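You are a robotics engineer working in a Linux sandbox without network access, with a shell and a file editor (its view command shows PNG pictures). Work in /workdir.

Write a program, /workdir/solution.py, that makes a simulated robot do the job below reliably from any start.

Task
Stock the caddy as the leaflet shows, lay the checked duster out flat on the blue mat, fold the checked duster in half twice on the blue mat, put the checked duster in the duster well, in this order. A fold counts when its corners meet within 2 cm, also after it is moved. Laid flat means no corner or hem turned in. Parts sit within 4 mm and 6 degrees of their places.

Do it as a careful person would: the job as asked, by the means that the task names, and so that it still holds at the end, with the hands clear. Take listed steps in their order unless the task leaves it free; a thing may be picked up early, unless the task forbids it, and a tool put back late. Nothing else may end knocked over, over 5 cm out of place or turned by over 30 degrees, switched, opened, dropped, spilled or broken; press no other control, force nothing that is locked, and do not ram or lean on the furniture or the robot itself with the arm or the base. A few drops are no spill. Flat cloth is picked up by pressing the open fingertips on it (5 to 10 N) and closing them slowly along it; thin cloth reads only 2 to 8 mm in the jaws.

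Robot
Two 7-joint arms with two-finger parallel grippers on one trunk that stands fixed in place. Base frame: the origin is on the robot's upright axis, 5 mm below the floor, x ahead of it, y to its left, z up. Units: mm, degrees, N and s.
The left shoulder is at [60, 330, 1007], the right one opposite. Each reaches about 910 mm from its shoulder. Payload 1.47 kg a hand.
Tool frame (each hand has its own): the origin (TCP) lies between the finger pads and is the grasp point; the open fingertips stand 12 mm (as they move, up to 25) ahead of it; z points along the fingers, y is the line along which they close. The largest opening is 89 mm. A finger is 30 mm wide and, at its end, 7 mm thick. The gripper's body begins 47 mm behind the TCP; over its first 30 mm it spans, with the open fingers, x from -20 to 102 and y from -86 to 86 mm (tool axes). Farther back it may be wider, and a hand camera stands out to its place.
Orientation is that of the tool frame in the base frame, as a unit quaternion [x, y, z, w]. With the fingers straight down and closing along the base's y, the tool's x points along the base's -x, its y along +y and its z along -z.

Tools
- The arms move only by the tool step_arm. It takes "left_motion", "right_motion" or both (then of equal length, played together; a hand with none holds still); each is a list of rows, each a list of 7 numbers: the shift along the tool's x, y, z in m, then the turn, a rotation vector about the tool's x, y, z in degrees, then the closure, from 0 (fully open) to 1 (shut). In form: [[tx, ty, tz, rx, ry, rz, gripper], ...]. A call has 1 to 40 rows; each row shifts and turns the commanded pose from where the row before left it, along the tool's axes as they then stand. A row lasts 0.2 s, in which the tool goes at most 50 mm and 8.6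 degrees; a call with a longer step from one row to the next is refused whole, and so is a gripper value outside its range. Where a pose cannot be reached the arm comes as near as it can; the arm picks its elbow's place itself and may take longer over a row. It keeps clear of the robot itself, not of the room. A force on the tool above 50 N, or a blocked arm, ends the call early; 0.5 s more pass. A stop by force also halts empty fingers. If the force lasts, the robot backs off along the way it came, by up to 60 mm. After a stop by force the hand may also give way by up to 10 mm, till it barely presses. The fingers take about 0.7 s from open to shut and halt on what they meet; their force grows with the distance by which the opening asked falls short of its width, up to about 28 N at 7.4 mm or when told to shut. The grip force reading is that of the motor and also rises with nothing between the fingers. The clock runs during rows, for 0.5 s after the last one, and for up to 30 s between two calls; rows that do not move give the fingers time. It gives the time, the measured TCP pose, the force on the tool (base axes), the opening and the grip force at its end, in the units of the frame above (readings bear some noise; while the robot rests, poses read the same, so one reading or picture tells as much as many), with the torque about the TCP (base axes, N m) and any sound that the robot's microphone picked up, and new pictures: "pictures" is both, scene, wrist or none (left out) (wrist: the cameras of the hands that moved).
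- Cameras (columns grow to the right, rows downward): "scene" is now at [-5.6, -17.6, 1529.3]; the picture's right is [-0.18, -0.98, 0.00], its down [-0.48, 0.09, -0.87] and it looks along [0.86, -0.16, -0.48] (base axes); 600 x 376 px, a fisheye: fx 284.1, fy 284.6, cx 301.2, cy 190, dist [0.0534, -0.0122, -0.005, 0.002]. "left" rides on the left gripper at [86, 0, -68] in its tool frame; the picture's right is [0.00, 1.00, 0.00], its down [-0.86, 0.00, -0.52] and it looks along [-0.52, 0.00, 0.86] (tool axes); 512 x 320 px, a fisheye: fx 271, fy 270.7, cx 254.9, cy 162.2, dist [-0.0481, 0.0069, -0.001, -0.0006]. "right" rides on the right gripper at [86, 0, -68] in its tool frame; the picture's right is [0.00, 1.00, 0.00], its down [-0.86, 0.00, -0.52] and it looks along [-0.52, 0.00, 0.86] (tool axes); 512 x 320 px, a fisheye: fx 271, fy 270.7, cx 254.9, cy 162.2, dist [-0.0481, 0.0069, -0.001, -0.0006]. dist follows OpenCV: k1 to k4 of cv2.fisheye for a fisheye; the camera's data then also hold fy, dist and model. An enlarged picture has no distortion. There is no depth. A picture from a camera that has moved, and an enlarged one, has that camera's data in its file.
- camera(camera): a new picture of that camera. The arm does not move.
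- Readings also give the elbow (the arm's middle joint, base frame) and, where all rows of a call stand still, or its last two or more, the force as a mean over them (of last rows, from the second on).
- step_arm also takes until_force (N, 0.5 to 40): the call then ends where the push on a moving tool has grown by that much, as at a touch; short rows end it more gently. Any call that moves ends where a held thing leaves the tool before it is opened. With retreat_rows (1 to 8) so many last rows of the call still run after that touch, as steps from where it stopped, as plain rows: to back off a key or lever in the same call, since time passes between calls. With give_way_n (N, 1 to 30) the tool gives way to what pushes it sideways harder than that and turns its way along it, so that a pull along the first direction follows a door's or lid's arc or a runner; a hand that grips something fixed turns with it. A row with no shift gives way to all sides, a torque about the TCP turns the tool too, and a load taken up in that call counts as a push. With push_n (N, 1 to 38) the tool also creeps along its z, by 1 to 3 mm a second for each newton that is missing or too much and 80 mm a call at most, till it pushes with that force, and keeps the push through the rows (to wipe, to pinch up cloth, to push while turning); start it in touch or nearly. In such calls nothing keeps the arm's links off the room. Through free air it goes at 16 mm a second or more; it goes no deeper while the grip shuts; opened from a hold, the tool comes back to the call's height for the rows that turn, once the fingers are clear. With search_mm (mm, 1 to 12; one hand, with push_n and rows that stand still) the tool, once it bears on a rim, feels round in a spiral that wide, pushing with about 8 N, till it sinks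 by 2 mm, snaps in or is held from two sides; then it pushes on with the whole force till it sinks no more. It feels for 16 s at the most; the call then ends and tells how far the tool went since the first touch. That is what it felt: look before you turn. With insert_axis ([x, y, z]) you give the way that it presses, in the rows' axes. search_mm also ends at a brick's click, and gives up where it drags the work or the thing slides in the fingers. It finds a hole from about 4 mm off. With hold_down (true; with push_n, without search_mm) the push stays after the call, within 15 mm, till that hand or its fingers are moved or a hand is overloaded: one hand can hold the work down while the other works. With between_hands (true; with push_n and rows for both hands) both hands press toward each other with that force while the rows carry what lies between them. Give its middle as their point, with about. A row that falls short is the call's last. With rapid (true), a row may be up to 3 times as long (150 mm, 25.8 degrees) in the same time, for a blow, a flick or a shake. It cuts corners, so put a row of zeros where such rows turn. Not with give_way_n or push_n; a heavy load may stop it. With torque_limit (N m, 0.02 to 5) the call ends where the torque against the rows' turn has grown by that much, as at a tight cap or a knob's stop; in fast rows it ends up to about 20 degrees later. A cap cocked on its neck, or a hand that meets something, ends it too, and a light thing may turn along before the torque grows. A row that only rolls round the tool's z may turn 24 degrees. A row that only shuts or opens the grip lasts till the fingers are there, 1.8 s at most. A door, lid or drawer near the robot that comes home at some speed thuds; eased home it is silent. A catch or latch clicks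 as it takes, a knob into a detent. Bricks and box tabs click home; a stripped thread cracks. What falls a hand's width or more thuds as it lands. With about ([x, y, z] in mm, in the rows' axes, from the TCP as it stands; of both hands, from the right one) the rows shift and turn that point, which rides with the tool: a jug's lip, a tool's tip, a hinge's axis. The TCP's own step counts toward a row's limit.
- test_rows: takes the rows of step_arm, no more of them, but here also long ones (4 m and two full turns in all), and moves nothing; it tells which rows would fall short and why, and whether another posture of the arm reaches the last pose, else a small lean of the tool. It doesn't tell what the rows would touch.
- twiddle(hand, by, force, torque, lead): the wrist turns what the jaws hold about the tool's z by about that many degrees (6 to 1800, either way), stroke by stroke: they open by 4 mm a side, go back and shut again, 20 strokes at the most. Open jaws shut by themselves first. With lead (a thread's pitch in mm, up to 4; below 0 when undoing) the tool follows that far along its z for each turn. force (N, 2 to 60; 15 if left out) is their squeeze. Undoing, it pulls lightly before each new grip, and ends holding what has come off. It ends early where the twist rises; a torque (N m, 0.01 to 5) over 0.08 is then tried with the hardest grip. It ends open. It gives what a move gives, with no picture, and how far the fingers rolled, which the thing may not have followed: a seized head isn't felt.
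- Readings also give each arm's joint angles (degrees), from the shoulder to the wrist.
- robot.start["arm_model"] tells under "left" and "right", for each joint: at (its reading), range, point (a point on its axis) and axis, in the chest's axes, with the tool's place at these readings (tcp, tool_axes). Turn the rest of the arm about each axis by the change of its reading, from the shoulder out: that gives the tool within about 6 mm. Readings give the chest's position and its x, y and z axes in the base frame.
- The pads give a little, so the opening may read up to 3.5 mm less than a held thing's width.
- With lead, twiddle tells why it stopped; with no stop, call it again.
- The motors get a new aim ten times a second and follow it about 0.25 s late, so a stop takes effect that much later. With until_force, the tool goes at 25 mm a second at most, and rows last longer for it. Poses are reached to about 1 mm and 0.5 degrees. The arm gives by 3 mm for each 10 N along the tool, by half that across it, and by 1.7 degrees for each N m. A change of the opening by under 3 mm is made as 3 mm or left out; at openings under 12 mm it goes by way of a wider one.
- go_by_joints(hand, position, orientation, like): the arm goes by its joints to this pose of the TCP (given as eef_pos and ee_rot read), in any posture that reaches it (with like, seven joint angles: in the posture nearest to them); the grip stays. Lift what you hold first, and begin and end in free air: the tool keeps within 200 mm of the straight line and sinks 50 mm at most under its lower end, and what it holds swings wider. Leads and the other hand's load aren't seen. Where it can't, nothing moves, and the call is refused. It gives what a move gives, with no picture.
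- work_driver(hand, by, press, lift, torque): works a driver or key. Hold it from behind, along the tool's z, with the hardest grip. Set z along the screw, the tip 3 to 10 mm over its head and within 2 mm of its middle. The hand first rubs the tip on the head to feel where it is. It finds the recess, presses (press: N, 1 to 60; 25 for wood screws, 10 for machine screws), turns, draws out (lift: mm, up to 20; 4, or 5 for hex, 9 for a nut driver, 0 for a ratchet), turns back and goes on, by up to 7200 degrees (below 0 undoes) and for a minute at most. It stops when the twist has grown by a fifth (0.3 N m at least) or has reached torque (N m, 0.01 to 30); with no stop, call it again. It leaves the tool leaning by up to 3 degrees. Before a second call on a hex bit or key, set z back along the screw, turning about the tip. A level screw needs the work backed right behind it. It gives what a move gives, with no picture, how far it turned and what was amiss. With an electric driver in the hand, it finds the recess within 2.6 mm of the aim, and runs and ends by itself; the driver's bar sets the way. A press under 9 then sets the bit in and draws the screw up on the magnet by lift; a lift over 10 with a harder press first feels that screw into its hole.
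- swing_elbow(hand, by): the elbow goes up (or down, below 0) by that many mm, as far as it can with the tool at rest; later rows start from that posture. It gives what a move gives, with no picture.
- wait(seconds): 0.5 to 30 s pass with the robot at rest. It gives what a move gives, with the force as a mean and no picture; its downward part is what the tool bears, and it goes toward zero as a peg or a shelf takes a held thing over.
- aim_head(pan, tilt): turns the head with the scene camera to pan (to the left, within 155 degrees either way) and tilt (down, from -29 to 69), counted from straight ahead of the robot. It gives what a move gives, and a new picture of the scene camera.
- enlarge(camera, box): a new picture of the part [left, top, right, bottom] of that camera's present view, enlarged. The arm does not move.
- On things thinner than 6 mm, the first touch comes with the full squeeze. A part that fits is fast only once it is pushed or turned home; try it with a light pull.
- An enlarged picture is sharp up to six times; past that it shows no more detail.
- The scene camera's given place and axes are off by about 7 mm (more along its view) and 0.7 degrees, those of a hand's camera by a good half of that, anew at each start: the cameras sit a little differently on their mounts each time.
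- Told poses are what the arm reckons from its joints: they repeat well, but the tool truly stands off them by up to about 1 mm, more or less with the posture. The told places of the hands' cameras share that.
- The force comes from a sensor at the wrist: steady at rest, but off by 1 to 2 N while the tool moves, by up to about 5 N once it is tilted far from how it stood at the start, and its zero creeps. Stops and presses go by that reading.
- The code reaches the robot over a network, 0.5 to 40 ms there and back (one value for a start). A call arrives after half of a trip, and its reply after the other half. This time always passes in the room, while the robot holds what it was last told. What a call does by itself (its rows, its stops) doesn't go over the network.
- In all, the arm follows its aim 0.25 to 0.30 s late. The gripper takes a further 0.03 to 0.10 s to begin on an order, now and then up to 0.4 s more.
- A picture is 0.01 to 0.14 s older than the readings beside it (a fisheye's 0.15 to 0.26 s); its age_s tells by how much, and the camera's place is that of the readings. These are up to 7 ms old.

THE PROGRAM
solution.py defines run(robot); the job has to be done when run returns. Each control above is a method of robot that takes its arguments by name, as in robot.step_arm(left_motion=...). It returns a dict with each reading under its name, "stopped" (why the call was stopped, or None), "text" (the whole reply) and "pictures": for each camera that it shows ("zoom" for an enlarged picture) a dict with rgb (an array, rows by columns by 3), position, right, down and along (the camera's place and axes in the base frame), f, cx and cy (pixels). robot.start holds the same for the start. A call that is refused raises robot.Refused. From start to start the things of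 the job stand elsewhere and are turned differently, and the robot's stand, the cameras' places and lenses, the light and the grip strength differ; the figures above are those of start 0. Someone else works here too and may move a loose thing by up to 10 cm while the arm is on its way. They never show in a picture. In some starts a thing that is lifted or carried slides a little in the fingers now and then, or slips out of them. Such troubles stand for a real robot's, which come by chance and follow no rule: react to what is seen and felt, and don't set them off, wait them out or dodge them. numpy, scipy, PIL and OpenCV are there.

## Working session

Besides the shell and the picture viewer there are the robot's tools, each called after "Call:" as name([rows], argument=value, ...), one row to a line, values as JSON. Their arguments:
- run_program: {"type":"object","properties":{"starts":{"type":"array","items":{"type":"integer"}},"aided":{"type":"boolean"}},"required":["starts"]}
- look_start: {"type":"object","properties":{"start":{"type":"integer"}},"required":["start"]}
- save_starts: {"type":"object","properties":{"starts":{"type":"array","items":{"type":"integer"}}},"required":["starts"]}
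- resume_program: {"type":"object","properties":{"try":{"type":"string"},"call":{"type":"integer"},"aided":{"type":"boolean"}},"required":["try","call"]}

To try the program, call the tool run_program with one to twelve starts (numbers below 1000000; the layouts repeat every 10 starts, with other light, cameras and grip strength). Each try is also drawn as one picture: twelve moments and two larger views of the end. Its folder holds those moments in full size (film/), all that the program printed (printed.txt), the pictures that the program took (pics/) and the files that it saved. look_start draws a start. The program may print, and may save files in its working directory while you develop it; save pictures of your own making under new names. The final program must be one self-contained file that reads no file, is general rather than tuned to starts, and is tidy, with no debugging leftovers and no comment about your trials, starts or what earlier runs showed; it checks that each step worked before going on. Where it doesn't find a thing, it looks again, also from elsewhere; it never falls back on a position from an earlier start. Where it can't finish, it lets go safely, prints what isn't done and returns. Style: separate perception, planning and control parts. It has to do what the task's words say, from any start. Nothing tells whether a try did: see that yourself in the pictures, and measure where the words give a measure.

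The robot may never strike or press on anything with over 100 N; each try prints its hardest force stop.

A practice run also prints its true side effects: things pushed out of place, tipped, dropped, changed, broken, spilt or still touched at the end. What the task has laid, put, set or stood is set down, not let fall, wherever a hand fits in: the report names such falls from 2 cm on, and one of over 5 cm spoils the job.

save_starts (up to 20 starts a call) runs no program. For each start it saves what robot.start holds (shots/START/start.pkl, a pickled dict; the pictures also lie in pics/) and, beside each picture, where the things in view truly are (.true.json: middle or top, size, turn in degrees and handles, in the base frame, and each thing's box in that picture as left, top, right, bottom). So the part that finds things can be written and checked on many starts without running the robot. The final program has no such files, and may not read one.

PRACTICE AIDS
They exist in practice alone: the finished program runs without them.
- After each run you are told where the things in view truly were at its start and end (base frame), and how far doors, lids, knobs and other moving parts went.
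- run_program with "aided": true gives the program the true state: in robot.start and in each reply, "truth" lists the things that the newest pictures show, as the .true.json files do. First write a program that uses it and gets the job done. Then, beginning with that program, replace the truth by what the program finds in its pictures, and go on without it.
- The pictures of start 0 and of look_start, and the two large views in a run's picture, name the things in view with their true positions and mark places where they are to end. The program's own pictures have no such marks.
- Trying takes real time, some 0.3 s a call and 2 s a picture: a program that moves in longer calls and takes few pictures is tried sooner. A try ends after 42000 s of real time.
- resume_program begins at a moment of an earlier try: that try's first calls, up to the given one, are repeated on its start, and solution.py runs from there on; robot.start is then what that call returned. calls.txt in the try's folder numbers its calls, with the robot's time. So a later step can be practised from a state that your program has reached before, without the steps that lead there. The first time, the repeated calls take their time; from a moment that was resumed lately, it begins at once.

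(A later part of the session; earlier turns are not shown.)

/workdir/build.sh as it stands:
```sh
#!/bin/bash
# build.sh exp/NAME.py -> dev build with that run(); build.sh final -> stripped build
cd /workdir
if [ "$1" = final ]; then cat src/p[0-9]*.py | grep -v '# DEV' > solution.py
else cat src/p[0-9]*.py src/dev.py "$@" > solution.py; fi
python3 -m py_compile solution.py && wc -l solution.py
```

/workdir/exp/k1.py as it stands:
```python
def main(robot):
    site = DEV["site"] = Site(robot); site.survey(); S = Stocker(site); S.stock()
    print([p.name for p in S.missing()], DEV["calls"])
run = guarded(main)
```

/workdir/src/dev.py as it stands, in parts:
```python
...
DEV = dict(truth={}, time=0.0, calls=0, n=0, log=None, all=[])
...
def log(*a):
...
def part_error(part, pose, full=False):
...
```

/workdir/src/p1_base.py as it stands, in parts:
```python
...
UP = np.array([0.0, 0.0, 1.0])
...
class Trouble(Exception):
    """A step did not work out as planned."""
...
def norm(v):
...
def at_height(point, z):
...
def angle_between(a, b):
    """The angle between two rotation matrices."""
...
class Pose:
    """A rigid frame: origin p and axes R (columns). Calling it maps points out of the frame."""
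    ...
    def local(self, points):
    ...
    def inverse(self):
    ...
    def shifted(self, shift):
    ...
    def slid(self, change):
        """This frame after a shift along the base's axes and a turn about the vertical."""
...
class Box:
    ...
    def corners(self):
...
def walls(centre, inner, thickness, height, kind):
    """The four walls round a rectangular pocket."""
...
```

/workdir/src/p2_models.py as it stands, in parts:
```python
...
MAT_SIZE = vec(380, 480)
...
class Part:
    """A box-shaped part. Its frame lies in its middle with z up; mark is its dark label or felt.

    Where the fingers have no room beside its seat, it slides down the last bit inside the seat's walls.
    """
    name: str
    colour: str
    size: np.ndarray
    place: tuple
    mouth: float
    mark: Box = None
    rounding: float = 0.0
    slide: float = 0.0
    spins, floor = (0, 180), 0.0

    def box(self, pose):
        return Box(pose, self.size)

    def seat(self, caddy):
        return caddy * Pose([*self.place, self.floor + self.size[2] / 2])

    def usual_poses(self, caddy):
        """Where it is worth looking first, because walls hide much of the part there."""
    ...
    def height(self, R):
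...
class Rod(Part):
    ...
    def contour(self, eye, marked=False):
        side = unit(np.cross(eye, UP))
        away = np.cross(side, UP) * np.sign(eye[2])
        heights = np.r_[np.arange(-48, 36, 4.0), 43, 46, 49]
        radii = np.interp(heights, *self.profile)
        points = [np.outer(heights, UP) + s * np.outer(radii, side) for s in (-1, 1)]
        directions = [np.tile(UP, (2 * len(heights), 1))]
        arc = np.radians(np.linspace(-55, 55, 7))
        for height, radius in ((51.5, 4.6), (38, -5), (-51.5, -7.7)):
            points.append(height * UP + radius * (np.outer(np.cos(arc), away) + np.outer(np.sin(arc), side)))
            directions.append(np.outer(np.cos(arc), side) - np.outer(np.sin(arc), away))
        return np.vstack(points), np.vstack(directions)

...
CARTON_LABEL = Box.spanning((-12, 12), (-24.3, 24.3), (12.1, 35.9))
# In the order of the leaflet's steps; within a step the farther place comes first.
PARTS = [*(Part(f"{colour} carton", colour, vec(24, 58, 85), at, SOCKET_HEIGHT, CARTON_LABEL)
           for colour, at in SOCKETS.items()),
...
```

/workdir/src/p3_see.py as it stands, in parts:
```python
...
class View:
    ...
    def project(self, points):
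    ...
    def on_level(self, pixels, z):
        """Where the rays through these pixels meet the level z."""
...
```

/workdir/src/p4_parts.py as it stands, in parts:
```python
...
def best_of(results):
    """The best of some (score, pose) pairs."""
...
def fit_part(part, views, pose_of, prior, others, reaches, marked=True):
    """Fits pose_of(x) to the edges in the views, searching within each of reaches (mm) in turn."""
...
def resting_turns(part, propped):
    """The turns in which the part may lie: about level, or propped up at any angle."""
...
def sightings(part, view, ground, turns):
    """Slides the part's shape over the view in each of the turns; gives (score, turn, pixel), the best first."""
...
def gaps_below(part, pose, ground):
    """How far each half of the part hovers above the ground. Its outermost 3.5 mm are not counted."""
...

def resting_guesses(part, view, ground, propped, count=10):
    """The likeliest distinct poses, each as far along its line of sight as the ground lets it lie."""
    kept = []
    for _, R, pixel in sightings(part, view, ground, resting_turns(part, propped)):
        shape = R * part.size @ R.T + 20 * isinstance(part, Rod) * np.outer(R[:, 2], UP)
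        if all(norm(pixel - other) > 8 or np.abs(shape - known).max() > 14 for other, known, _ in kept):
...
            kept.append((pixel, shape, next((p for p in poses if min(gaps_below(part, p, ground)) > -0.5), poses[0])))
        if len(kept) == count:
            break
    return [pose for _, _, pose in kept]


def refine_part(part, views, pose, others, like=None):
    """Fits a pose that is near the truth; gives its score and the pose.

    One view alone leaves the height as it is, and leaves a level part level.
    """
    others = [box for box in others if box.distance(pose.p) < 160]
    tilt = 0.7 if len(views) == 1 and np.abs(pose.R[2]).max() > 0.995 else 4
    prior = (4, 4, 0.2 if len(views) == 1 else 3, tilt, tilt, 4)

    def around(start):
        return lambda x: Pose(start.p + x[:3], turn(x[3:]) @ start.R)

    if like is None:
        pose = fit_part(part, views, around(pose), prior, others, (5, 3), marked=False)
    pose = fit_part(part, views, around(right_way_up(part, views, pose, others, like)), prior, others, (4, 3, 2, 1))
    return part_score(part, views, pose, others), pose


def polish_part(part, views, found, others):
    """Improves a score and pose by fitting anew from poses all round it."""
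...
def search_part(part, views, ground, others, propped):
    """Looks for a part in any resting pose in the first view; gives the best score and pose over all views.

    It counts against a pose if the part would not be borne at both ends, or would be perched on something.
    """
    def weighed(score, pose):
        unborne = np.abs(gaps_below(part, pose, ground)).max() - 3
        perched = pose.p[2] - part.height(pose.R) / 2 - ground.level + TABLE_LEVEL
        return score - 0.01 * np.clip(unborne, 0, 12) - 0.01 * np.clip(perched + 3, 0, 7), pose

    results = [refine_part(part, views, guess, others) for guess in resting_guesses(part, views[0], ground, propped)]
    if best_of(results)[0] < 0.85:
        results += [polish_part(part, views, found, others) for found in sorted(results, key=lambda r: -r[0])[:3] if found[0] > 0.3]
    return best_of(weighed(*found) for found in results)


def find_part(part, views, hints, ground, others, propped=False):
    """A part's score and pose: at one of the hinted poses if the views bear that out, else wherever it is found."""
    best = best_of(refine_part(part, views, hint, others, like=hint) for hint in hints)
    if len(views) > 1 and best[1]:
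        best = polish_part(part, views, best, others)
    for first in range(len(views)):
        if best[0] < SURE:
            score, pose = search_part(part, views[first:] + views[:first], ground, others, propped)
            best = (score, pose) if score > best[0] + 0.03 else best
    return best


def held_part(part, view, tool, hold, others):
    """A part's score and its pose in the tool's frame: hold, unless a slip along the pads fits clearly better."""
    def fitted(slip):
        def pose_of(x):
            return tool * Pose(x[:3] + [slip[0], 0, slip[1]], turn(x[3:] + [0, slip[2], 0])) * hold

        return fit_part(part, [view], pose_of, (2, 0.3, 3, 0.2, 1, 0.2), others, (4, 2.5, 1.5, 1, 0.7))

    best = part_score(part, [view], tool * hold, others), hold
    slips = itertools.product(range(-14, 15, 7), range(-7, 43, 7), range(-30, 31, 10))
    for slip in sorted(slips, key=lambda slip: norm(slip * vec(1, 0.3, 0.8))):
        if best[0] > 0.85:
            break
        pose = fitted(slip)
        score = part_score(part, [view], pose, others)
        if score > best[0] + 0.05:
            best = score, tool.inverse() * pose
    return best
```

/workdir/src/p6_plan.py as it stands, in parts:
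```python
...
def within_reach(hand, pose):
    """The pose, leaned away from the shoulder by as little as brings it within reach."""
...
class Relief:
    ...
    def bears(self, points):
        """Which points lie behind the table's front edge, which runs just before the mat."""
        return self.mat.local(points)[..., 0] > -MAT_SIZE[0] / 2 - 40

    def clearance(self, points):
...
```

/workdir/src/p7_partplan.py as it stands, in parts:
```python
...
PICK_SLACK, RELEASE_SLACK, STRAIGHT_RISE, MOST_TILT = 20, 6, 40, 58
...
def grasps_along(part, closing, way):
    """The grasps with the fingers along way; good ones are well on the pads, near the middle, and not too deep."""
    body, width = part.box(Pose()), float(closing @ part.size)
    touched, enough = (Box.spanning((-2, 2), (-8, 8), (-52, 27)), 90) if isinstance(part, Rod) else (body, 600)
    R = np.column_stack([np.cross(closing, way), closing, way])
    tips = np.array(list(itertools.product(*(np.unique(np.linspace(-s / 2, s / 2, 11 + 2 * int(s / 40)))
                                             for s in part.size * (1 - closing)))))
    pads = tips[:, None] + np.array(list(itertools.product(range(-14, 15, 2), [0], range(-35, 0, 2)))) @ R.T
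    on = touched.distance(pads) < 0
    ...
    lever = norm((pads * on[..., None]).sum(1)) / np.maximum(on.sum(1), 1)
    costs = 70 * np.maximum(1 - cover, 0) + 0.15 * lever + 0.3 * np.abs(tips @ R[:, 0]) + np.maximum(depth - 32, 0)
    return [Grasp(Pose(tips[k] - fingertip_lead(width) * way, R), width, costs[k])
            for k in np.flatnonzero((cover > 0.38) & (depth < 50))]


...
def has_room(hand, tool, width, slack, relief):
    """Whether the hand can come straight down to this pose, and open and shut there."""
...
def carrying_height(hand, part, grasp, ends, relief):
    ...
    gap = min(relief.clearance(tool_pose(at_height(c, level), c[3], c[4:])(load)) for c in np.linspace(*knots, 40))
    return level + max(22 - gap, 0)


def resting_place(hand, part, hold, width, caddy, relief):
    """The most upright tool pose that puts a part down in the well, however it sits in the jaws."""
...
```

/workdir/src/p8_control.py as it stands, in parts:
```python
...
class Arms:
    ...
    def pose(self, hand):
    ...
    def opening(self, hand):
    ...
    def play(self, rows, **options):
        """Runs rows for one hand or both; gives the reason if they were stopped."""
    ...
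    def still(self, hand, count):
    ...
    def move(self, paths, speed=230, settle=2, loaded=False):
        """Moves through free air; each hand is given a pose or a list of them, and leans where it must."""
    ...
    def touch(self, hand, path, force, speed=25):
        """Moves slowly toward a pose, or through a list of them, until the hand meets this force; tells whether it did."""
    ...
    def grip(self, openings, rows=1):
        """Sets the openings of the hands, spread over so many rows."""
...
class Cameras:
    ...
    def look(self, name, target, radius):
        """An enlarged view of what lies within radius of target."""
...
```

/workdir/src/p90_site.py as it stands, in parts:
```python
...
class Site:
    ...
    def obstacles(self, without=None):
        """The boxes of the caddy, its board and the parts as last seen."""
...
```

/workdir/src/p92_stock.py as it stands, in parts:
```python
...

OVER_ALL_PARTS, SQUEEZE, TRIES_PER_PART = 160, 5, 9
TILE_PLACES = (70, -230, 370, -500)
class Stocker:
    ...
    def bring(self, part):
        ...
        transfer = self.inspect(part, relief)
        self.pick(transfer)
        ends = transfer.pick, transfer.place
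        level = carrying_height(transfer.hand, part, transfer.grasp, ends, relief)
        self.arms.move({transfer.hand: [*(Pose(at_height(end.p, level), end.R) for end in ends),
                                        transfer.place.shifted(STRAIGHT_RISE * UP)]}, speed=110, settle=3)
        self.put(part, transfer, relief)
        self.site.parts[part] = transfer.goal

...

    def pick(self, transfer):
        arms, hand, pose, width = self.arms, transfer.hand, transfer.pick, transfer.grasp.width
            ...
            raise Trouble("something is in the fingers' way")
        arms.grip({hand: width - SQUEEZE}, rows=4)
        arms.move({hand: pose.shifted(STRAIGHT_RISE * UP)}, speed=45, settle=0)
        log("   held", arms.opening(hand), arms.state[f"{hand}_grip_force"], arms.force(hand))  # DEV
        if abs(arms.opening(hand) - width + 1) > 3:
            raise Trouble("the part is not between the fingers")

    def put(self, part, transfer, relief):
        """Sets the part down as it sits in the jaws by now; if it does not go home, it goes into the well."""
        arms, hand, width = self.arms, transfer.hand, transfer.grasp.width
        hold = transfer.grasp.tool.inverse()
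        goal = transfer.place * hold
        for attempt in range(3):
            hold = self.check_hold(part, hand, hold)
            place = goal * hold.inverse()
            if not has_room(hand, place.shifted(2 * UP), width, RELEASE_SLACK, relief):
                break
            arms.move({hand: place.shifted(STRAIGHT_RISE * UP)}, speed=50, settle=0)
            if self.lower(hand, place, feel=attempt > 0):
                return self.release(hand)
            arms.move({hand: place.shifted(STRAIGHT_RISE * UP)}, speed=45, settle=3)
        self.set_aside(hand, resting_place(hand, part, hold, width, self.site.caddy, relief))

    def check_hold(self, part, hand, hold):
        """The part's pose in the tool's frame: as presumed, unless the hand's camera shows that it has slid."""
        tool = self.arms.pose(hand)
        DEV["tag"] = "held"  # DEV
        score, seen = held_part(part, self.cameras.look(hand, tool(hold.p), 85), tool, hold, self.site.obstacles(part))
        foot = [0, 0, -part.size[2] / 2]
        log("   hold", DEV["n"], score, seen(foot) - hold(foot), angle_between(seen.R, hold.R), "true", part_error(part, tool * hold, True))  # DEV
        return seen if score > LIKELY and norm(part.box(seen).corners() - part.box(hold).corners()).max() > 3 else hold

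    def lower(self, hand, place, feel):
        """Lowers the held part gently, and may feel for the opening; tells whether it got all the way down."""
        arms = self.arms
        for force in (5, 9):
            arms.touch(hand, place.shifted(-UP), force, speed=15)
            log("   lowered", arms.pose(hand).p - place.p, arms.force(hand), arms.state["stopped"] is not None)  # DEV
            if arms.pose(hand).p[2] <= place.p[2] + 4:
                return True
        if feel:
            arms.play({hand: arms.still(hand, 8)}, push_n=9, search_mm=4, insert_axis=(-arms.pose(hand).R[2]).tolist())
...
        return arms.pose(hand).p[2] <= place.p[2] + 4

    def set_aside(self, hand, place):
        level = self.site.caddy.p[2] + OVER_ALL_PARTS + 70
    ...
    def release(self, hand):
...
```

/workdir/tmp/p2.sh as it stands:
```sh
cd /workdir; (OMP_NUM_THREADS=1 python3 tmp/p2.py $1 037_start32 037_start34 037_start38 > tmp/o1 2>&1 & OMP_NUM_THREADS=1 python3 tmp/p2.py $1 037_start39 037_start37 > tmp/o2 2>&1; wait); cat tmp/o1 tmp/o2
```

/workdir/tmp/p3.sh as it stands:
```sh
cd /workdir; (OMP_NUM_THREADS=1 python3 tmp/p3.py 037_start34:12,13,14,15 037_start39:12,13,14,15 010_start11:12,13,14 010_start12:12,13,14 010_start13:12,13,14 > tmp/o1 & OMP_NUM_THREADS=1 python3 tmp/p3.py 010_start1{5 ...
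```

```bash
cd /workdir && python3 - <<'E'
p='src/p4_parts.py'; s=open(p).read()
a=s.index('def resting_guesses'); b=s.index('def refine_part')
s=s[:a]+'''def settled(part, view, pixel, R, ground):
    """The pose with this turn that lies as far along a pixel's line of sight as the ground lets it."""
    poses = [Pose(view.on_level(pixel, ground.level + part.height(R) / 2 + rise), R) for rise in range(110)]
    return next((pose for pose in poses if min(gaps_below(part, pose, ground)) > -0.5), poses[0])


def resting_guesses(part, view, ground, propped, count=10):
    """The likeliest distinct poses."""
    kept = []
    for _, R, pixel in sightings(part, view, ground, resting_turns(part, propped)):
        shape = R * part.size @ R.T + 20 * isinstance(part, Rod) * np.outer(R[:, 2], UP)
        if all(norm(pixel - other) > 8 or np.abs(shape - known).max() > 14 for other, known, _ in kept):
            kept.append((pixel, shape, R))
        if len(kept) == count:
            break
    return [settled(part, view, pixel, R, ground) for pixel, _, R in kept]


'''+s[b:]
a=s.index('    results = [refine_part(part, views, guess'); b=s.index('def find_part')
s=s[:a]+'''    def resettled(pose):
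        return refine_part(part, views, settled(part, views[0], views[0].project(pose.p), pose.R, ground), others, like=pose)

    results = [refine_part(part, views, guess, others) for guess in resting_guesses(part, views[0], ground, propped)]
    for found in sorted(results, key=lambda result: -result[0])[:3]:
        if found[0] > 0.3 and best_of(weighed(*result) for result in results)[0] < 0.87:
            found = polish_part(part, views, found, others)
            results += [found, resettled(found[1])]
    return best_of(weighed(*result) for result in results)


'''+s[b:]
s=s.replace('''(2, 0.3, 3, 0.2, 1, 0.2), others''','''(0.05 + part.sway / 15, 0.3, 3, 0.2, 0.05 + part.sway / 30, 0.2), others''')
s=s.replace('''        return fit_part(part, [view], pose_of, (0.05 + part.sway / 15, 0.3, 3, 0.2, 0.05 + part.sway / 30, 0.2), others''','''        return fit_part(part, [view], pose_of, prior, others''')
s=s.replace('''    slips = itertools.product(range(-14, 15, 7), range(-7, 43, 7), range(-30, 31, 10))
''','''    if isinstance(part, Rod):
        prior, slips = (0.05, 0.3, 4, 0.2, 0.05, 0.2), [(0, along, 0) for along in range(-14, 43, 4)]
    else:
        prior, slips = (2, 0.3, 3, 0.2, 1, 0.2), itertools.product(range(-14, 15, 7), range(-7, 43, 7), range(-30, 31, 10))
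''')
open(p,'w').write(s)
p='src/p2_models.py'; s=open(p).read()
s=s.replace("(38, -5)","(37.3, -5)")
s=s.replace("    slide: float = 0.0\n","    slide: float = 0.0\n    squeeze: float = 9.0\n")
s=s.replace("SOCKET_HEIGHT, CARTON_LABEL)","SOCKET_HEIGHT, CARTON_LABEL, squeeze=5.0)")
s=s.replace("""inside the seat's walls.
""","""inside the seat's walls.
    The jaws hold it with an opening that falls short of its width by squeeze.
""")
open(p,'w').write(s)
p='src/p6_plan.py'; s=open(p).read()
s=s.replace('''        """Which points lie behind the table's front edge, which runs just before the mat."""
        return self.mat.local(points)[..., 0] > -MAT_SIZE[0] / 2 - 40
''','''        """Which points lie between the table's front edge, just before the mat, and the end of the arms' reach."""
        return np.abs(self.mat.local(points)[..., 0] - 35) < MAT_SIZE[0] / 2 + 75
''')
open(p,'w').write(s)
p='src/p7_partplan.py'; s=open(p).read()
s=s.replace("good ones are well on the pads, near the middle, and not too deep.","good ones are well on the pads and near the middle.")
s=s.replace("0.15 * lever + 0.3 * np.abs(tips @ R[:, 0]) + np.maximum(depth - 32, 0)","0.2 * lever + 0.3 * np.abs(tips @ R[:, 0]) + 0.3 * np.abs(depth - 46)")
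s=s.replace("(depth < 50)","(depth < 52)").replace("max(22 - gap, 0)","max(40 - gap, 0)")
open(p,'w').write(s)
p='src/p92_stock.py'; s=open(p).read()
s=s.replace("OVER_ALL_PARTS, SQUEEZE, TRIES_PER_PART = 160, 5, 9","OVER_ALL_PARTS, TRIES_PER_PART = 160, 9")
s=s.replace("self.pick(transfer)","self.pick(part, transfer)").replace("def pick(self, transfer)","def pick(self, part, transfer)").replace("width - SQUEEZE","width - part.squeeze")
s=s.replace('''        self.arms.move({transfer.hand: [*(Pose(at_height(end.p, level), end.R) for end in ends),
                                        transfer.place.shifted(STRAIGHT_RISE * UP)]}, speed=110, settle=3)
''','''        self.arms.move({transfer.hand: [*(Pose(at_height(end.p, level), end.R) for end in ends),
                                        transfer.place.shifted((part.mouth + STRAIGHT_RISE) * UP)]}, speed=110, settle=3)
''')
a=s.index('    def put(self'); b=s.index('    def set_aside')
s=s[:a]+'''    def put(self, part, transfer, relief):
        """Sets the part down as it sits in the jaws by now; if it does not go home, it goes into the well."""
        arms, hand, width = self.arms, transfer.hand, transfer.grasp.width
        hold = transfer.grasp.tool.inverse()
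        goal = transfer.place * hold
        for attempt in range(3):
            sure, hold = self.check_hold(part, hand, hold)
            place = goal * hold.inverse()
            if not (sure and has_room(hand, place.shifted(2 * UP), width, RELEASE_SLACK, relief)):
                break
            above = within_reach(hand, place.shifted((part.mouth + 8) * UP))
            arms.touch(hand, above, 5)
            if self.lower(hand, place, feel=attempt > 0):
                return self.release(hand)
            arms.move({hand: above.shifted(10 * UP)}, speed=45, settle=3)
        self.set_aside(hand, resting_place(hand, part, hold, width, self.site.caddy, relief))

    def check_hold(self, part, hand, hold):
        """Whether the hand's camera shows how the part sits, and its pose in the tool's frame: hold, unless it has slid."""
        tool = self.arms.pose(hand)
        DEV["tag"] = "held"  # DEV
        score, seen = held_part(part, self.cameras.look(hand, tool(hold.p), 85), tool, hold, self.site.obstacles(part))
        log("   hold", DEV["n"], score, seen([0, 0, -part.size[2] / 2]) - hold([0, 0, -part.size[2] / 2]), angle_between(seen.R, hold.R), "true", part_error(part, tool * hold, True), "seen", part_error(part, tool * seen))  # DEV
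        return score > 0.45, seen if norm(part.box(seen).corners() - part.box(hold).corners()).max() > 2.5 else hold

    def lower(self, hand, place, feel):
        """Lowers the held part gently, and may feel for the opening; tells whether it got all the way down."""
        arms = self.arms
        for force, speed in ((4, 12), (8, 6)):
            arms.touch(hand, place.shifted(-UP), force, speed)
            log("   lowered", arms.pose(hand).p - place.p, arms.force(hand), arms.state["stopped"] is not None)  # DEV
            if arms.pose(hand).p[2] <= place.p[2] + 4:
                return True
        if feel:
            arms.play({hand: arms.still(hand, 8)}, push_n=8, search_mm=4, insert_axis=(-arms.pose(hand).R[2]).tolist())
            log("   felt", arms.pose(hand).p - place.p, arms.force(hand), arms.state["text"].splitlines()[-1][:200])  # DEV
        return arms.pose(hand).p[2] <= place.p[2] + 6

'''+s[b:]
open(p,'w').write(s)
E
python3 tmp/g.py 0 3 | cut -c1-230; bash tmp/p2.sh h | grep chalk;  bash tmp/p3.sh
```

```text
white carton 11062 0.99
board rubber 10493 0.99
chalk holder 4381 0.43
(747, 172, 761, 1)
blue carton    | l w58 tip[0,0,0] g4 [1,18,0]>[1,18,0] h70 1.1s
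pink carton    | l w58 tip[0,0,-6] g4 [1,6,0]>[1,6,0] h63 0.9s
yellow carton  | l w58 tip[0,0,-6] g3 [1,0,0]>[1,0,0] h70 0.9s
white carton   | l w58 tip[0,0,-6] g3 [1,0,0]>[1,0,0] h63 0.0s
board rubber   | l w36 tip[0,0,7] g44 [61,6,10]>[1,12,0] h61 | l w36 tip[31,0,7] g57 [1,12,0]>[1,12,0] h40 | l w36 tip[31,0,7] g57 [1,12,0]>[1,12,0] h40 | l w36 tip[31,0,7] g57 [1,12,0]>[1,12,0] h40 0.1s
chalk holder   | l w16 tip[3,0,0] g5 [-29,10,-6]>[1,12,0] h68 0.1s
flat 0         | l w58 tip[-10,0,0] g8 [1,0,0]>[-134,0,0] h138 | l w58 tip[-2,0,0] g17 [46,38,39]>[-134,25,26] h48 | l w58 tip[0,0,-6] g4 [46,8,9]>[1,12,0] h70 5.1s
flat 60        | l w58 tip[7,0,0] g10 [-119,-6,-10]>[46,8,9] h146 | l w58 tip[-2,0,0] g17 [46,38,39]>[-134,25,26] h48 | l w58 tip[0,0,-6] g4 [46,8,9]>[1,12,0] h70 5.2s
flat 120       | r w58 tip[0,0,18] g35 [-59,19,-31]>[181,54,1] h112 | l w58 tip[0,0,-6] g4 [1,6,0]>[1,6,0] h70 1.1s
flat 180       | l w58 tip[0,0,0] g26 [-179,36,1]>[46,38,39] h104 | l w58 tip[0,0,-6] g4 [46,8,9]>[1,12,0] h70 1.0s
flat 240       | l w58 tip[7,0,0] g11 [61,3,5]>[46,4,4] h138 | l w58 tip[-2,0,0] g17 [46,38,39]>[-134,25,26] h48 | l w58 tip[0,0,-6] g4 [46,8,9]>[1,12,0] h70 5.1s
flat 300       | r w58 tip[0,0,-6] g26 [-59,-19,31]>[1,54,1] h96 | l w58 tip[0,0,-6] g4 [1,6,0]>[1,6,0] h70 1.1s
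pink9          | l w58 tip[-2,0,0] g17 [-58,29,-46]>[-134,25,26] h87 | l w58 tip[0,0,-6] g4 [46,8,9]>[1,12,0] h70 0.5s
side           | l w24 tip[0,-14,0] g1 [91,0,6]>[46,4,4] h120 | l w24 tip[0,0,0] g5 [46,33,35]>[91,1,-42] h54 | l w58 tip[-2,0,-6] g4 [1,18,0]>[1,18,0] h70 3.2s
upside         | l w24 tip[0,0,-6] g6 [91,1,-54]>[-44,26,-25] h139 | l w24 tip[0,14,0] g1 [-44,4,-4]>[91,0,6] h42 | l w24 tip[0,-5,0] g5 [91,1,-42]>[46,33,35] h58 | l w58 tip[0,0,-6] g4 [-44,13,-13]>[1,18,0] h70 8.5s
rub side       | l w36 tip[0,0,0] g4 [61,23,42]>[-134,29,30] h66 | l w36 tip[-8,0,4] g6 [-44,9,-8]>[46,8,9] h41 | l w36 tip[0,0,0] g4 [-134,29,30]>[46,33,35] h81 | l w36 tip[0,0,7] g44 [46,8,9]>[1,12,0] h61 5.8s
rub upside     | l w36 tip[-8,0,4] g3 [-119,20,37]>[-89,1,-48] h65 | l w36 tip[-8,-4,0] g7 [1,6,0]>[-44,4,-4] h40 | l w36 tip[0,0,0] g4 [-134,29,30]>[46,33,35] h81 | l w36 tip[0,0,7] g44 [46,8,9]>[1,12,0] h61 5.3s
rod 0          | l w16 tip[0,0,-7] g38 [1,0,-15]>[-134,11,-10] h81 | l w16 tip[-3,0,0] g37 [46,29,30]>[-89,-1,48] h69 2.9s
rod 90         | l w16 tip[-3,0,0] g37 [-89,1,-42]>[-89,-1,48] h70 0.1s
rod 180        | l w16 tip[-3,0,0] g44 [1,36,1]>[-89,-1,54] h70 0.2s
(715, 366, 751, 4)
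blue carton    | l w58 tip[0,0,0] g4 [4,18,1]>[4,18,1] h70 0.0s
pink carton    | l w58 tip[0,0,0] g4 [4,6,0]>[4,6,0] h63 0.1s
yellow carton  | l w58 tip[0,0,-6] g3 [4,0,0]>[4,0,0] h70 0.0s
white carton   | l w58 tip[0,0,-6] g3 [4,0,0]>[4,0,0] h63 0.0s
board rubber   | l w36 tip[8,0,4] g36 [64,0,0]>[4,0,0] h61 | l w36 tip[-24,0,7] g53 [4,12,1]>[4,12,1] h40 | l w36 tip[-24,0,7] g53 [4,12,1]>[4,12,1] h40 | l w36 tip[-24,0,7] g53 [4,12,1]>[4,12,1] h40 0.1s
chalk holder   | l w16 tip[6,0,0] g6 [-11,6,-1]>[19,6,2] h68 0.1s
flat 0         | l w58 tip[-10,0,0] g8 [4,0,0]>[-86,0,0] h139 | l w58 tip[0,0,6] g23 [94,-3,42]>[94,3,-48] h45 | l w24 tip[0,0,-6] g3 [4,0,0]>[94,0,0] h70 4.0s
flat 60        | l w58 tip[10,0,0] g8 [-116,0,0]>[94,0,0] h139 | l w58 tip[0,0,6] g23 [94,-3,42]>[94,3,-48] h45 | l w24 tip[0,0,-6] g3 [4,0,0]>[94,0,0] h70 4.1s
flat 120       | l w58 tip[10,0,0] g8 [-56,0,0]>[94,0,0] h139 | l w58 tip[0,0,6] g23 [94,-3,42]>[94,3,-48] h45 | l w24 tip[0,0,-6] g3 [4,0,0]>[94,0,0] h70 4.0s
flat 180       | l w58 tip[10,0,0] g8 [4,0,0]>[94,0,0] h139 | l w58 tip[0,0,6] g23 [94,-3,42]>[94,3,-48] h45 | l w24 tip[0,0,-6] g3 [4,0,0]>[94,0,0] h70 4.1s
flat 240       | l w58 tip[-2,0,-6] g16 [64,24,49]>[94,3,-36] h103 | l w24 tip[0,0,-6] g3 [4,0,0]>[94,0,0] h70 0.8s
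flat 300       | l w58 tip[-10,0,0] g8 [-56,0,0]>[-86,0,0] h139 | l w58 tip[0,0,6] g23 [94,-3,42]>[94,3,-48] h45 | l w24 tip[0,0,-6] g3 [4,0,0]>[94,0,0] h70 4.2s
pink9          | l w58 tip[-2,0,-6] g16 [-55,31,-44]>[94,3,-36] h79 | l w58 tip[0,0,-6] g4 [94,-1,12]>[4,12,1] h70 1.1s
side           | l w24 tip[0,-19,0] g1 [94,0,0]>[94,0,0] h120 | l w24 tip[0,0,0] g5 [94,-3,48]>[94,3,-42] h54 | l w58 tip[-2,0,-6] g4 [4,18,1]>[4,18,1] h70 3.0s
upside         | l w24 tip[0,0,0] g5 [94,3,-36]>[-86,4,-54] h140 | l w24 tip[0,0,0] g5 [94,-3,48]>[94,3,-42] h54 | l w58 tip[-2,0,-6] g4 [4,18,1]>[4,18,1] h70 3.4s
rub side       | l w36 tip[0,0,0] g4 [64,21,43]>[-131,28,32] h66 | l w36 tip[0,0,0] g4 [139,32,-28]>[94,-3,48] h87 | l w36 tip[8,0,4] g36 [94,0,0]>[4,0,0] h61 | l w36 tip[-24,0,7] g53 [4,12,1]>[4,12,1] h40 2.0s
rub upside     | l w36 tip[-8,0,4] g3 [-116,18,38]>[94,-3,48] h70 | l w36 tip[8,0,-7] g7 [94,4,-54]>[49,24,27] h93 | l w36 tip[8,0,4] g36 [49,0,0]>[4,0,0] h61 | l w36 tip[-24,0,7] g53 [4,12,1]>[4,12,1] h40 1.6s
rod 0          | l w16 tip[-6,0,0] g10 [4,0,0]>[-86,0,0] h70 | l w16 tip[-3,0,-7] g37 [94,-3,42]>[-71,-16,45] h69 1.3s
rod 90         | l w16 tip[-3,0,0] g37 [-86,3,-42]>[-71,-16,45] h71 0.1s
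rod 180        | l w16 tip[6,0,0] g10 [4,0,0]>[94,0,0] h70 | l w16 tip[-3,0,-7] g37 [94,-3,42]>[-71,-16,45] h69 1.0s
  held 32 44 chalk  [-1.7 -0.4 -0.1] 0.48 -> 0.74 [-1.63 -0.88 -0.58] yaw -0.0 tilt 0/1 0.3s
  held 34 82 chalk  [-1.4 -1.3 -0.8] 0.65 -> 0.86 [-1.32 -1.72 -1.4 ] yaw -0.0 tilt 0/1 0.0s
  held 38 51 chalk  [ 1.9 -0.2 -0.2] 0.55 -> 0.65 [ 1.74 -0.37  0.56] yaw -0.0 tilt 0/1 0.3s
  held 38 52 chalk  [-1.5  0.1 -6.8] 0.56 -> 0.69 [-2.62  0.06 -3.19] yaw -0.0 tilt 0/1 0.3s
  held 39 69 chalk  [-0.  -0.4 -1.1] 0.65 -> 0.74 [ 0.12 -0.7  -1.29] yaw -0.0 tilt 0/1 0.3s
  held 39 70 chalk  [-2.3 -1.4 -0.6] 0.59 -> 0.67 [-3.06 -1.64  4.12] yaw 0.0 tilt 0/1 0.3s
  held 37 58 chalk  [ 0.  -0.5 -1.7] 0.52 -> 0.75 [ 0.06 -0.84 -1.14] yaw -0.0 tilt 0/1 0.3s
34 | blu 0.81(0.47) 1.3 | pin 0.95(0.00) 1.8 | yel 0.97(0.47) 1.5 | whi 0.89(0.54) 2.2 | boa 0.91(0.61) 1.5 | cha 0.88(0.00) 1.9 56
39 | blu 0.96(0.23) 1.6 | pin 0.99(0.18) 1.0 | yel 0.97(0.47) 1.8 | whi 0.91(0.55) 1.7 | boa 0.95(0.55) 1.5 | cha 0.88(0.00) 1.5 54
11 | blu 0.94(0.41) 1.1 | pin 0.97(0.16) 1.2 | yel 0.97(0.37) 1.9 | whi 0.94(0.58) 1.1 | boa 0.89(0.58) 1.9 | cha 0.90(0.28) 1.6 37
12 | blu 0.95(0.42) 1.0 | pin 0.93(0.13) 2.1 | yel 0.97(0.51) 1.0 | whi 0.91(0.54) 1.8 | boa 0.91(0.52) 1.3 | cha 0.93(0.00) 1.4 41
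13 | blu 0.95(0.42) 0.7 | pin 0.94(0.14) 0.9 | yel 0.96(0.46) 0.9 | whi 0.92(0.55) 0.7 | boa 0.95(0.70) 2.2 | cha 0.84(0.24) 1.0 37
15 | blu 0.94(0.39) 1.4 | pin 0.93(0.13) 1.7 | yel 0.96(0.44) 1.5 | whi 0.91(0.59) 1.6 | boa 0.84(0.66) 1.1(t6/0) | cha 0.90(0.17) 2.2 43
16 | blu 0.94(0.42) 0.7 | pin 0.94(0.18) 1.4 | yel 0.90(0.61) 1.1 | whi 0.94(0.60) 1.1 | boa 0.92(0.00) 0.7 | cha 0.90(0.27) 0.7 41
17 | blu 0.95(0.44) 0.3 | pin 0.96(0.16) 1.4 | yel 0.95(0.54) 1.1 | whi 0.92(0.53) 1.1 | boa 0.92(0.60) 2.2 | cha 0.91(0.06) 0.5 33
18 | blu 0.94(0.42) 2.1 | pin 0.98(0.22) 2.5 | yel 0.97(0.17) 2.4 | whi 0.94(0.54) 2.1 | boa 0.91(0.65) 2.4 | cha 0.88(0.27) 2.1 38
19 | blu 0.92(0.24) 4.0 | pin 0.87(0.29) 5.9 | yel 0.93(0.41) 11.6 | whi 0.85(0.57) 4.7 | boa 0.95(0.49) 2.6 | cha 0.87(0.05) 2.9 43
```

```bash
cd /workdir && python3 - <<'E'
p='src/p92_stock.py'; s=open(p).read()
s=s.replace("        self.pick(part, transfer)\n","        hold = self.pick(part, transfer)\n").replace("self.put(part, transfer, relief)","self.put(part, transfer, hold, relief)")
s=s.replace("def put(self, part, transfer, relief)","def put(self, part, transfer, hold, relief)")
s=s.replace('''        hold = transfer.grasp.tool.inverse()
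        goal = transfer.place * hold
''','''        goal = transfer.place * transfer.grasp.tool.inverse()
''')
s=s.replace('''    def pick(self, part, transfer):
''','''    def pick(self, part, transfer):
        """Grips the part and lifts it; gives its presumed pose in the tool's frame."""
''')
s=s.replace('''        arms.grip({hand: width - part.squeeze}, rows=4)
''','''        arms.grip({hand: width - part.squeeze}, rows=4)
        hold = transfer.grasp.tool.inverse().shifted(arms.pose(hand).local(pose.p) * (1, 0, 1))
''')
s=s.replace('''            raise Trouble("the part is not between the fingers")
''','''            raise Trouble(f"the {part.name} is not between the fingers")
        return hold
''')
s=s.replace('''        if abs(arms.opening(hand) - width + 1) > 3:''','''        if abs(arms.opening(hand) - width + 1) > 3.5:''')
open(p,'w').write(s)
E
./build.sh exp/k1.py
```

```text
2236 solution.py
```

Call:
run_program(starts=[40,43,44,45,46,49], aided=true)

```text
start 40: the program ran to its end; ended at 272 s after 126 calls; force stops 0; side effects: none; picture: runs/038_start40/film.png
truly, at the start (base frame, mm): chalk carton middle [568.0, 447.0, 799.0], turned -89.0 degrees; chalk carton middle [570.0, 359.0, 799.0], turned -89.0 degrees; chalk carton middle [572.0, 271.0, 799.0], turned -89.0 degrees; chalk carton middle [574.0, 183.0, 799.0], turned -89.0 degrees; board rubber middle [586.0, -2.0, 774.0], turned 9.0 degrees; chalk holder middle [730.0, 17.0, 808.0], turned -89.0 degrees; checked duster middle [722.0, -270.0, 763.0], its own corners [[716.0, -217.0, 746.0], [643.0, -245.0, 762.0], [757.0, -409.0, 746.0], [777.0, -230.0, 748.0]], 25% lying open; blue mat top [723.0, -257.0, 745.0], turned -89.0 degrees; duster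 well top [747.0, 172.0, 761.0], turned -89.0 degrees
truly, at the end (base frame, mm): chalk carton middle [767.0, 387.0, 804.0], turned -89.0 degrees; chalk carton middle [663.0, 384.0, 804.0], turned -89.0 degrees; chalk carton middle [818.0, 388.0, 804.0], turned -89.0 degrees; chalk carton middle [715.0, 386.0, 804.0], turned -89.0 degrees; board rubber middle [789.0, 310.0, 779.0], turned 91.0 degrees; chalk holder middle [676.0, 307.0, 815.0], turned -59.0 degrees; checked duster middle [722.0, -270.0, 763.0], its own corners [[716.0, -217.0, 746.0], [643.0, -245.0, 762.0], [757.0, -409.0, 746.0], [777.0, -230.0, 748.0]], 25% lying open; blue mat top [723.0, -257.0, 745.0], turned -89.0 degrees; duster well top [747.0, 172.0, 761.0], turned -89.0 degrees
[] 126

start 43: the program ran to its end; ended at 304 s after 141 calls; force stops 0; side effects: none; picture: runs/038_start43/film.png
truly, at the start (base frame, mm): chalk carton middle [529.0, 475.0, 798.0], turned -88.0 degrees; chalk carton middle [532.0, 387.0, 798.0], turned -88.0 degrees; chalk carton middle [534.0, 299.0, 798.0], turned -88.0 degrees; chalk carton middle [537.0, 211.0, 798.0], turned -88.0 degrees; board rubber middle [542.0, 24.0, 774.0], turned 115.0 degrees; chalk holder middle [695.0, 46.0, 808.0], turned -88.0 degrees; checked duster middle [754.0, -223.0, 763.0], its own corners [[735.0, -167.0, 745.0], [668.0, -229.0, 761.0], [812.0, -297.0, 745.0], [815.0, -184.0, 745.0]], 24% lying open; blue mat top [691.0, -228.0, 745.0], turned -88.0 degrees; duster well top [711.0, 202.0, 761.0], turned -88.0 degrees; caddy kit board middle [660.0, 271.0, 762.0], turned -88.0 degrees; blackboard caddy middle [708.0, 273.0, 773.0], turned -88.0 degrees
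truly, at the end (base frame, mm): chalk carton middle [728.0, 417.0, 803.0], turned -88.0 degrees; chalk carton middle [625.0, 413.0, 803.0], turned -88.0 degrees; chalk carton middle [781.0, 418.0, 803.0], turned -88.0 degrees; chalk carton middle [676.0, 415.0, 803.0], turned -88.0 degrees; board rubber middle [752.0, 339.0, 779.0], turned 92.0 degrees; chalk holder middle [638.0, 337.0, 815.0], turned -58.0 degrees; checked duster middle [754.0, -223.0, 763.0], its own corners [[735.0, -167.0, 745.0], [668.0, -229.0, 761.0], [812.0, -297.0, 745.0], [815.0, -184.0, 745.0]], 24% lying open; blue mat top [691.0, -228.0, 745.0], turned -88.0 degrees; duster well top [711.0, 202.0, 761.0], turned -88.0 degrees
[] 141

start 44: the program ran to its end; ended at 269 s after 129 calls; force stops 0; side effects: none; picture: runs/038_start44/film.png
truly, at the start (base frame, mm): chalk carton middle [520.0, 564.0, 801.0], turned 79.0 degrees; chalk carton middle [561.0, 451.0, 801.0], turned -90.0 degrees; chalk carton middle [553.0, 174.0, 801.0], turned 165.0 degrees; chalk carton middle [562.0, 275.0, 801.0], turned -90.0 degrees; board rubber middle [626.0, 75.0, 776.0], turned 177.0 degrees; chalk holder middle [716.0, 105.0, 810.0], turned -90.0 degrees; checked duster middle [763.0, -196.0, 764.0], its own corners [[747.0, -144.0, 748.0], [671.0, -176.0, 763.0], [808.0, -312.0, 748.0], [799.0, -149.0, 753.0]], 29% lying open; blue mat top [705.0, -169.0, 747.0], turned -90.0 degrees; duster well top [735.0, 260.0, 763.0], turned -90.0 degrees; caddy kit board middle [687.0, 331.0, 765.0], turned -90.0 degrees; blackboard caddy middle [735.0, 331.0, 776.0], turned -90.0 degrees
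truly, at the end (base frame, mm): chalk carton middle [759.0, 475.0, 806.0], turned 90.0 degrees; chalk carton middle [655.0, 473.0, 806.0], turned -90.0 degrees; chalk carton middle [811.0, 475.0, 806.0], turned -90.0 degrees; chalk carton middle [706.0, 474.0, 806.0], turned -90.0 degrees; board rubber middle [780.0, 398.0, 781.0], turned -90.0 degrees; chalk holder middle [667.0, 397.0, 817.0], turned -74.0 degrees; checked duster middle [763.0, -196.0, 764.0], its own corners [[747.0, -144.0, 748.0], [671.0, -176.0, 763.0], [808.0, -312.0, 748.0], [799.0, -149.0, 753.0]], 29% lying open; blue mat top [705.0, -169.0, 747.0], turned -90.0 degrees; duster well top [735.0, 260.0, 763.0], turned -90.0 degrees
[] 129

start 45: the program ran to its end; ended at 249 s after 120 calls; force stops 0; side effects: none; picture: runs/038_start45/film.png
truly, at the start (base frame, mm): chalk carton middle [504.0, 570.0, 793.0], turned -85.0 degrees; chalk carton middle [511.0, 482.0, 793.0], turned -85.0 degrees; chalk carton middle [518.0, 394.0, 793.0], turned -85.0 degrees; chalk carton middle [525.0, 307.0, 793.0], turned -85.0 degrees; board rubber middle [534.0, 188.0, 768.0], turned 5.0 degrees; chalk holder middle [691.0, 149.0, 802.0], turned -85.0 degrees; checked duster middle [763.0, -131.0, 754.0], its own corners [[708.0, -100.0, 740.0], [682.0, -174.0, 755.0], [863.0, -171.0, 740.0], [773.0, -61.0, 740.0]], 29% lying open; blue mat top [700.0, -125.0, 739.0], turned -85.0 degrees; duster well top [698.0, 305.0, 755.0], turned -85.0 degrees; caddy kit board middle [645.0, 372.0, 757.0], turned -85.0 degrees; blackboard caddy middle [693.0, 376.0, 768.0], turned -85.0 degrees
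truly, at the end (base frame, mm): chalk carton middle [706.0, 521.0, 798.0], turned -85.0 degrees; chalk carton middle [602.0, 513.0, 798.0], turned -85.0 degrees; chalk carton middle [758.0, 525.0, 798.0], turned -86.0 degrees; chalk carton middle [653.0, 517.0, 798.0], turned -86.0 degrees; board rubber middle [732.0, 446.0, 773.0], turned 95.0 degrees; chalk holder middle [620.0, 437.0, 809.0], turned -59.0 degrees; checked duster middle [763.0, -131.0, 754.0], its own corners [[708.0, -100.0, 740.0], [682.0, -174.0, 755.0], [863.0, -171.0, 740.0], [773.0, -61.0, 740.0]], 29% lying open; blue mat top [700.0, -125.0, 739.0], turned -85.0 degrees; duster well top [699.0, 306.0, 755.0], turned -85.0 degrees; blackboard caddy middle [693.0, 376.0, 768.0], turned -85.0 degrees; caddy kit board middle [645.0, 372.0, 757.0], turned -85.0 degrees
[] 120

start 46: the program ran to its end; ended at 339 s after 152 calls; force stops 0; side effects: none; picture: runs/038_start46/film.png
truly, at the start (base frame, mm): chalk carton middle [547.0, 401.0, 787.0], turned -88.0 degrees; chalk carton middle [550.0, 313.0, 787.0], turned -88.0 degrees; chalk carton middle [553.0, 225.0, 787.0], turned -88.0 degrees; chalk carton middle [556.0, 137.0, 787.0], turned -88.0 degrees; board rubber middle [547.0, 33.0, 762.0], turned -35.0 degrees; chalk holder middle [715.0, -28.0, 796.0], turned -88.0 degrees; checked duster middle [699.0, -289.0, 749.0], its own corners [[682.0, -230.0, 734.0], [615.0, -273.0, 743.0], [727.0, -416.0, 734.0], [758.0, -246.0, 736.0]], 30% lying open; blue mat top [711.0, -302.0, 733.0], turned -88.0 degrees; duster well top [730.0, 128.0, 749.0], turned -88.0 degrees; caddy kit board middle [679.0, 197.0, 751.0], turned -88.0 degrees; blackboard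 caddy middle [727.0, 199.0, 762.0], turned -88.0 degrees
truly, at the end (base frame, mm): chalk carton middle [747.0, 342.0, 792.0], turned -88.0 degrees; chalk carton middle [644.0, 339.0, 792.0], turned -88.0 degrees; chalk carton middle [800.0, 344.0, 792.0], turned -88.0 degrees; chalk carton middle [696.0, 340.0, 792.0], turned -88.0 degrees; board rubber middle [770.0, 266.0, 767.0], turned -88.0 degrees; chalk holder middle [657.0, 263.0, 803.0], turned -73.0 degrees; checked duster middle [699.0, -289.0, 749.0], its own corners [[682.0, -230.0, 734.0], [615.0, -273.0, 743.0], [727.0, -416.0, 734.0], [758.0, -246.0, 736.0]], 30% lying open; blue mat top [711.0, -302.0, 733.0], turned -88.0 degrees; duster well top [730.0, 128.0, 749.0], turned -88.0 degrees
[] 152

start 49: the program ran to its end; ended at 341 s after 155 calls; force stops 0; side effects: none; picture: runs/038_start49/film.png
truly, at the start (base frame, mm): chalk carton middle [485.0, 726.0, 747.0], turned 35.0 degrees; chalk carton middle [528.0, 544.0, 789.0], turned -86.0 degrees; chalk carton middle [535.0, 456.0, 789.0], turned -86.0 degrees; chalk carton middle [541.0, 368.0, 789.0], turned -86.0 degrees; board rubber middle [581.0, 165.0, 762.0], turned 116.0 degrees; chalk holder middle [707.0, 210.0, 798.0], turned -86.0 degrees; checked duster middle [790.0, -103.0, 752.0], its own corners [[773.0, -45.0, 736.0], [697.0, -81.0, 742.0], [850.0, -187.0, 736.0], [838.0, -42.0, 736.0]], 30% lying open; blue mat top [714.0, -64.0, 735.0], turned -86.0 degrees; duster well top [715.0, 366.0, 751.0], turned -86.0 degrees
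truly, at the end (base frame, mm): chalk carton middle [724.0, 582.0, 794.0], turned -86.0 degrees; chalk carton middle [620.0, 574.0, 794.0], turned -86.0 degrees; chalk carton middle [775.0, 586.0, 794.0], turned -86.0 degrees; chalk carton middle [672.0, 578.0, 794.0], turned -86.0 degrees; board rubber middle [749.0, 506.0, 769.0], turned 94.0 degrees; chalk holder middle [637.0, 498.0, 805.0], turned -55.0 degrees; checked duster middle [790.0, -103.0, 752.0], its own corners [[773.0, -45.0, 736.0], [697.0, -81.0, 742.0], [850.0, -187.0, 736.0], [838.0, -42.0, 736.0]], 30% lying open; blue mat top [714.0, -64.0, 735.0], turned -86.0 degrees; duster well top [715.0, 366.0, 751.0], turned -86.0 degrees; caddy kit board middle [662.0, 434.0, 753.0], turned -86.0 degrees; blackboard caddy middle [710.0, 437.0, 764.0], turned -86.0 degrees
[] 155
```

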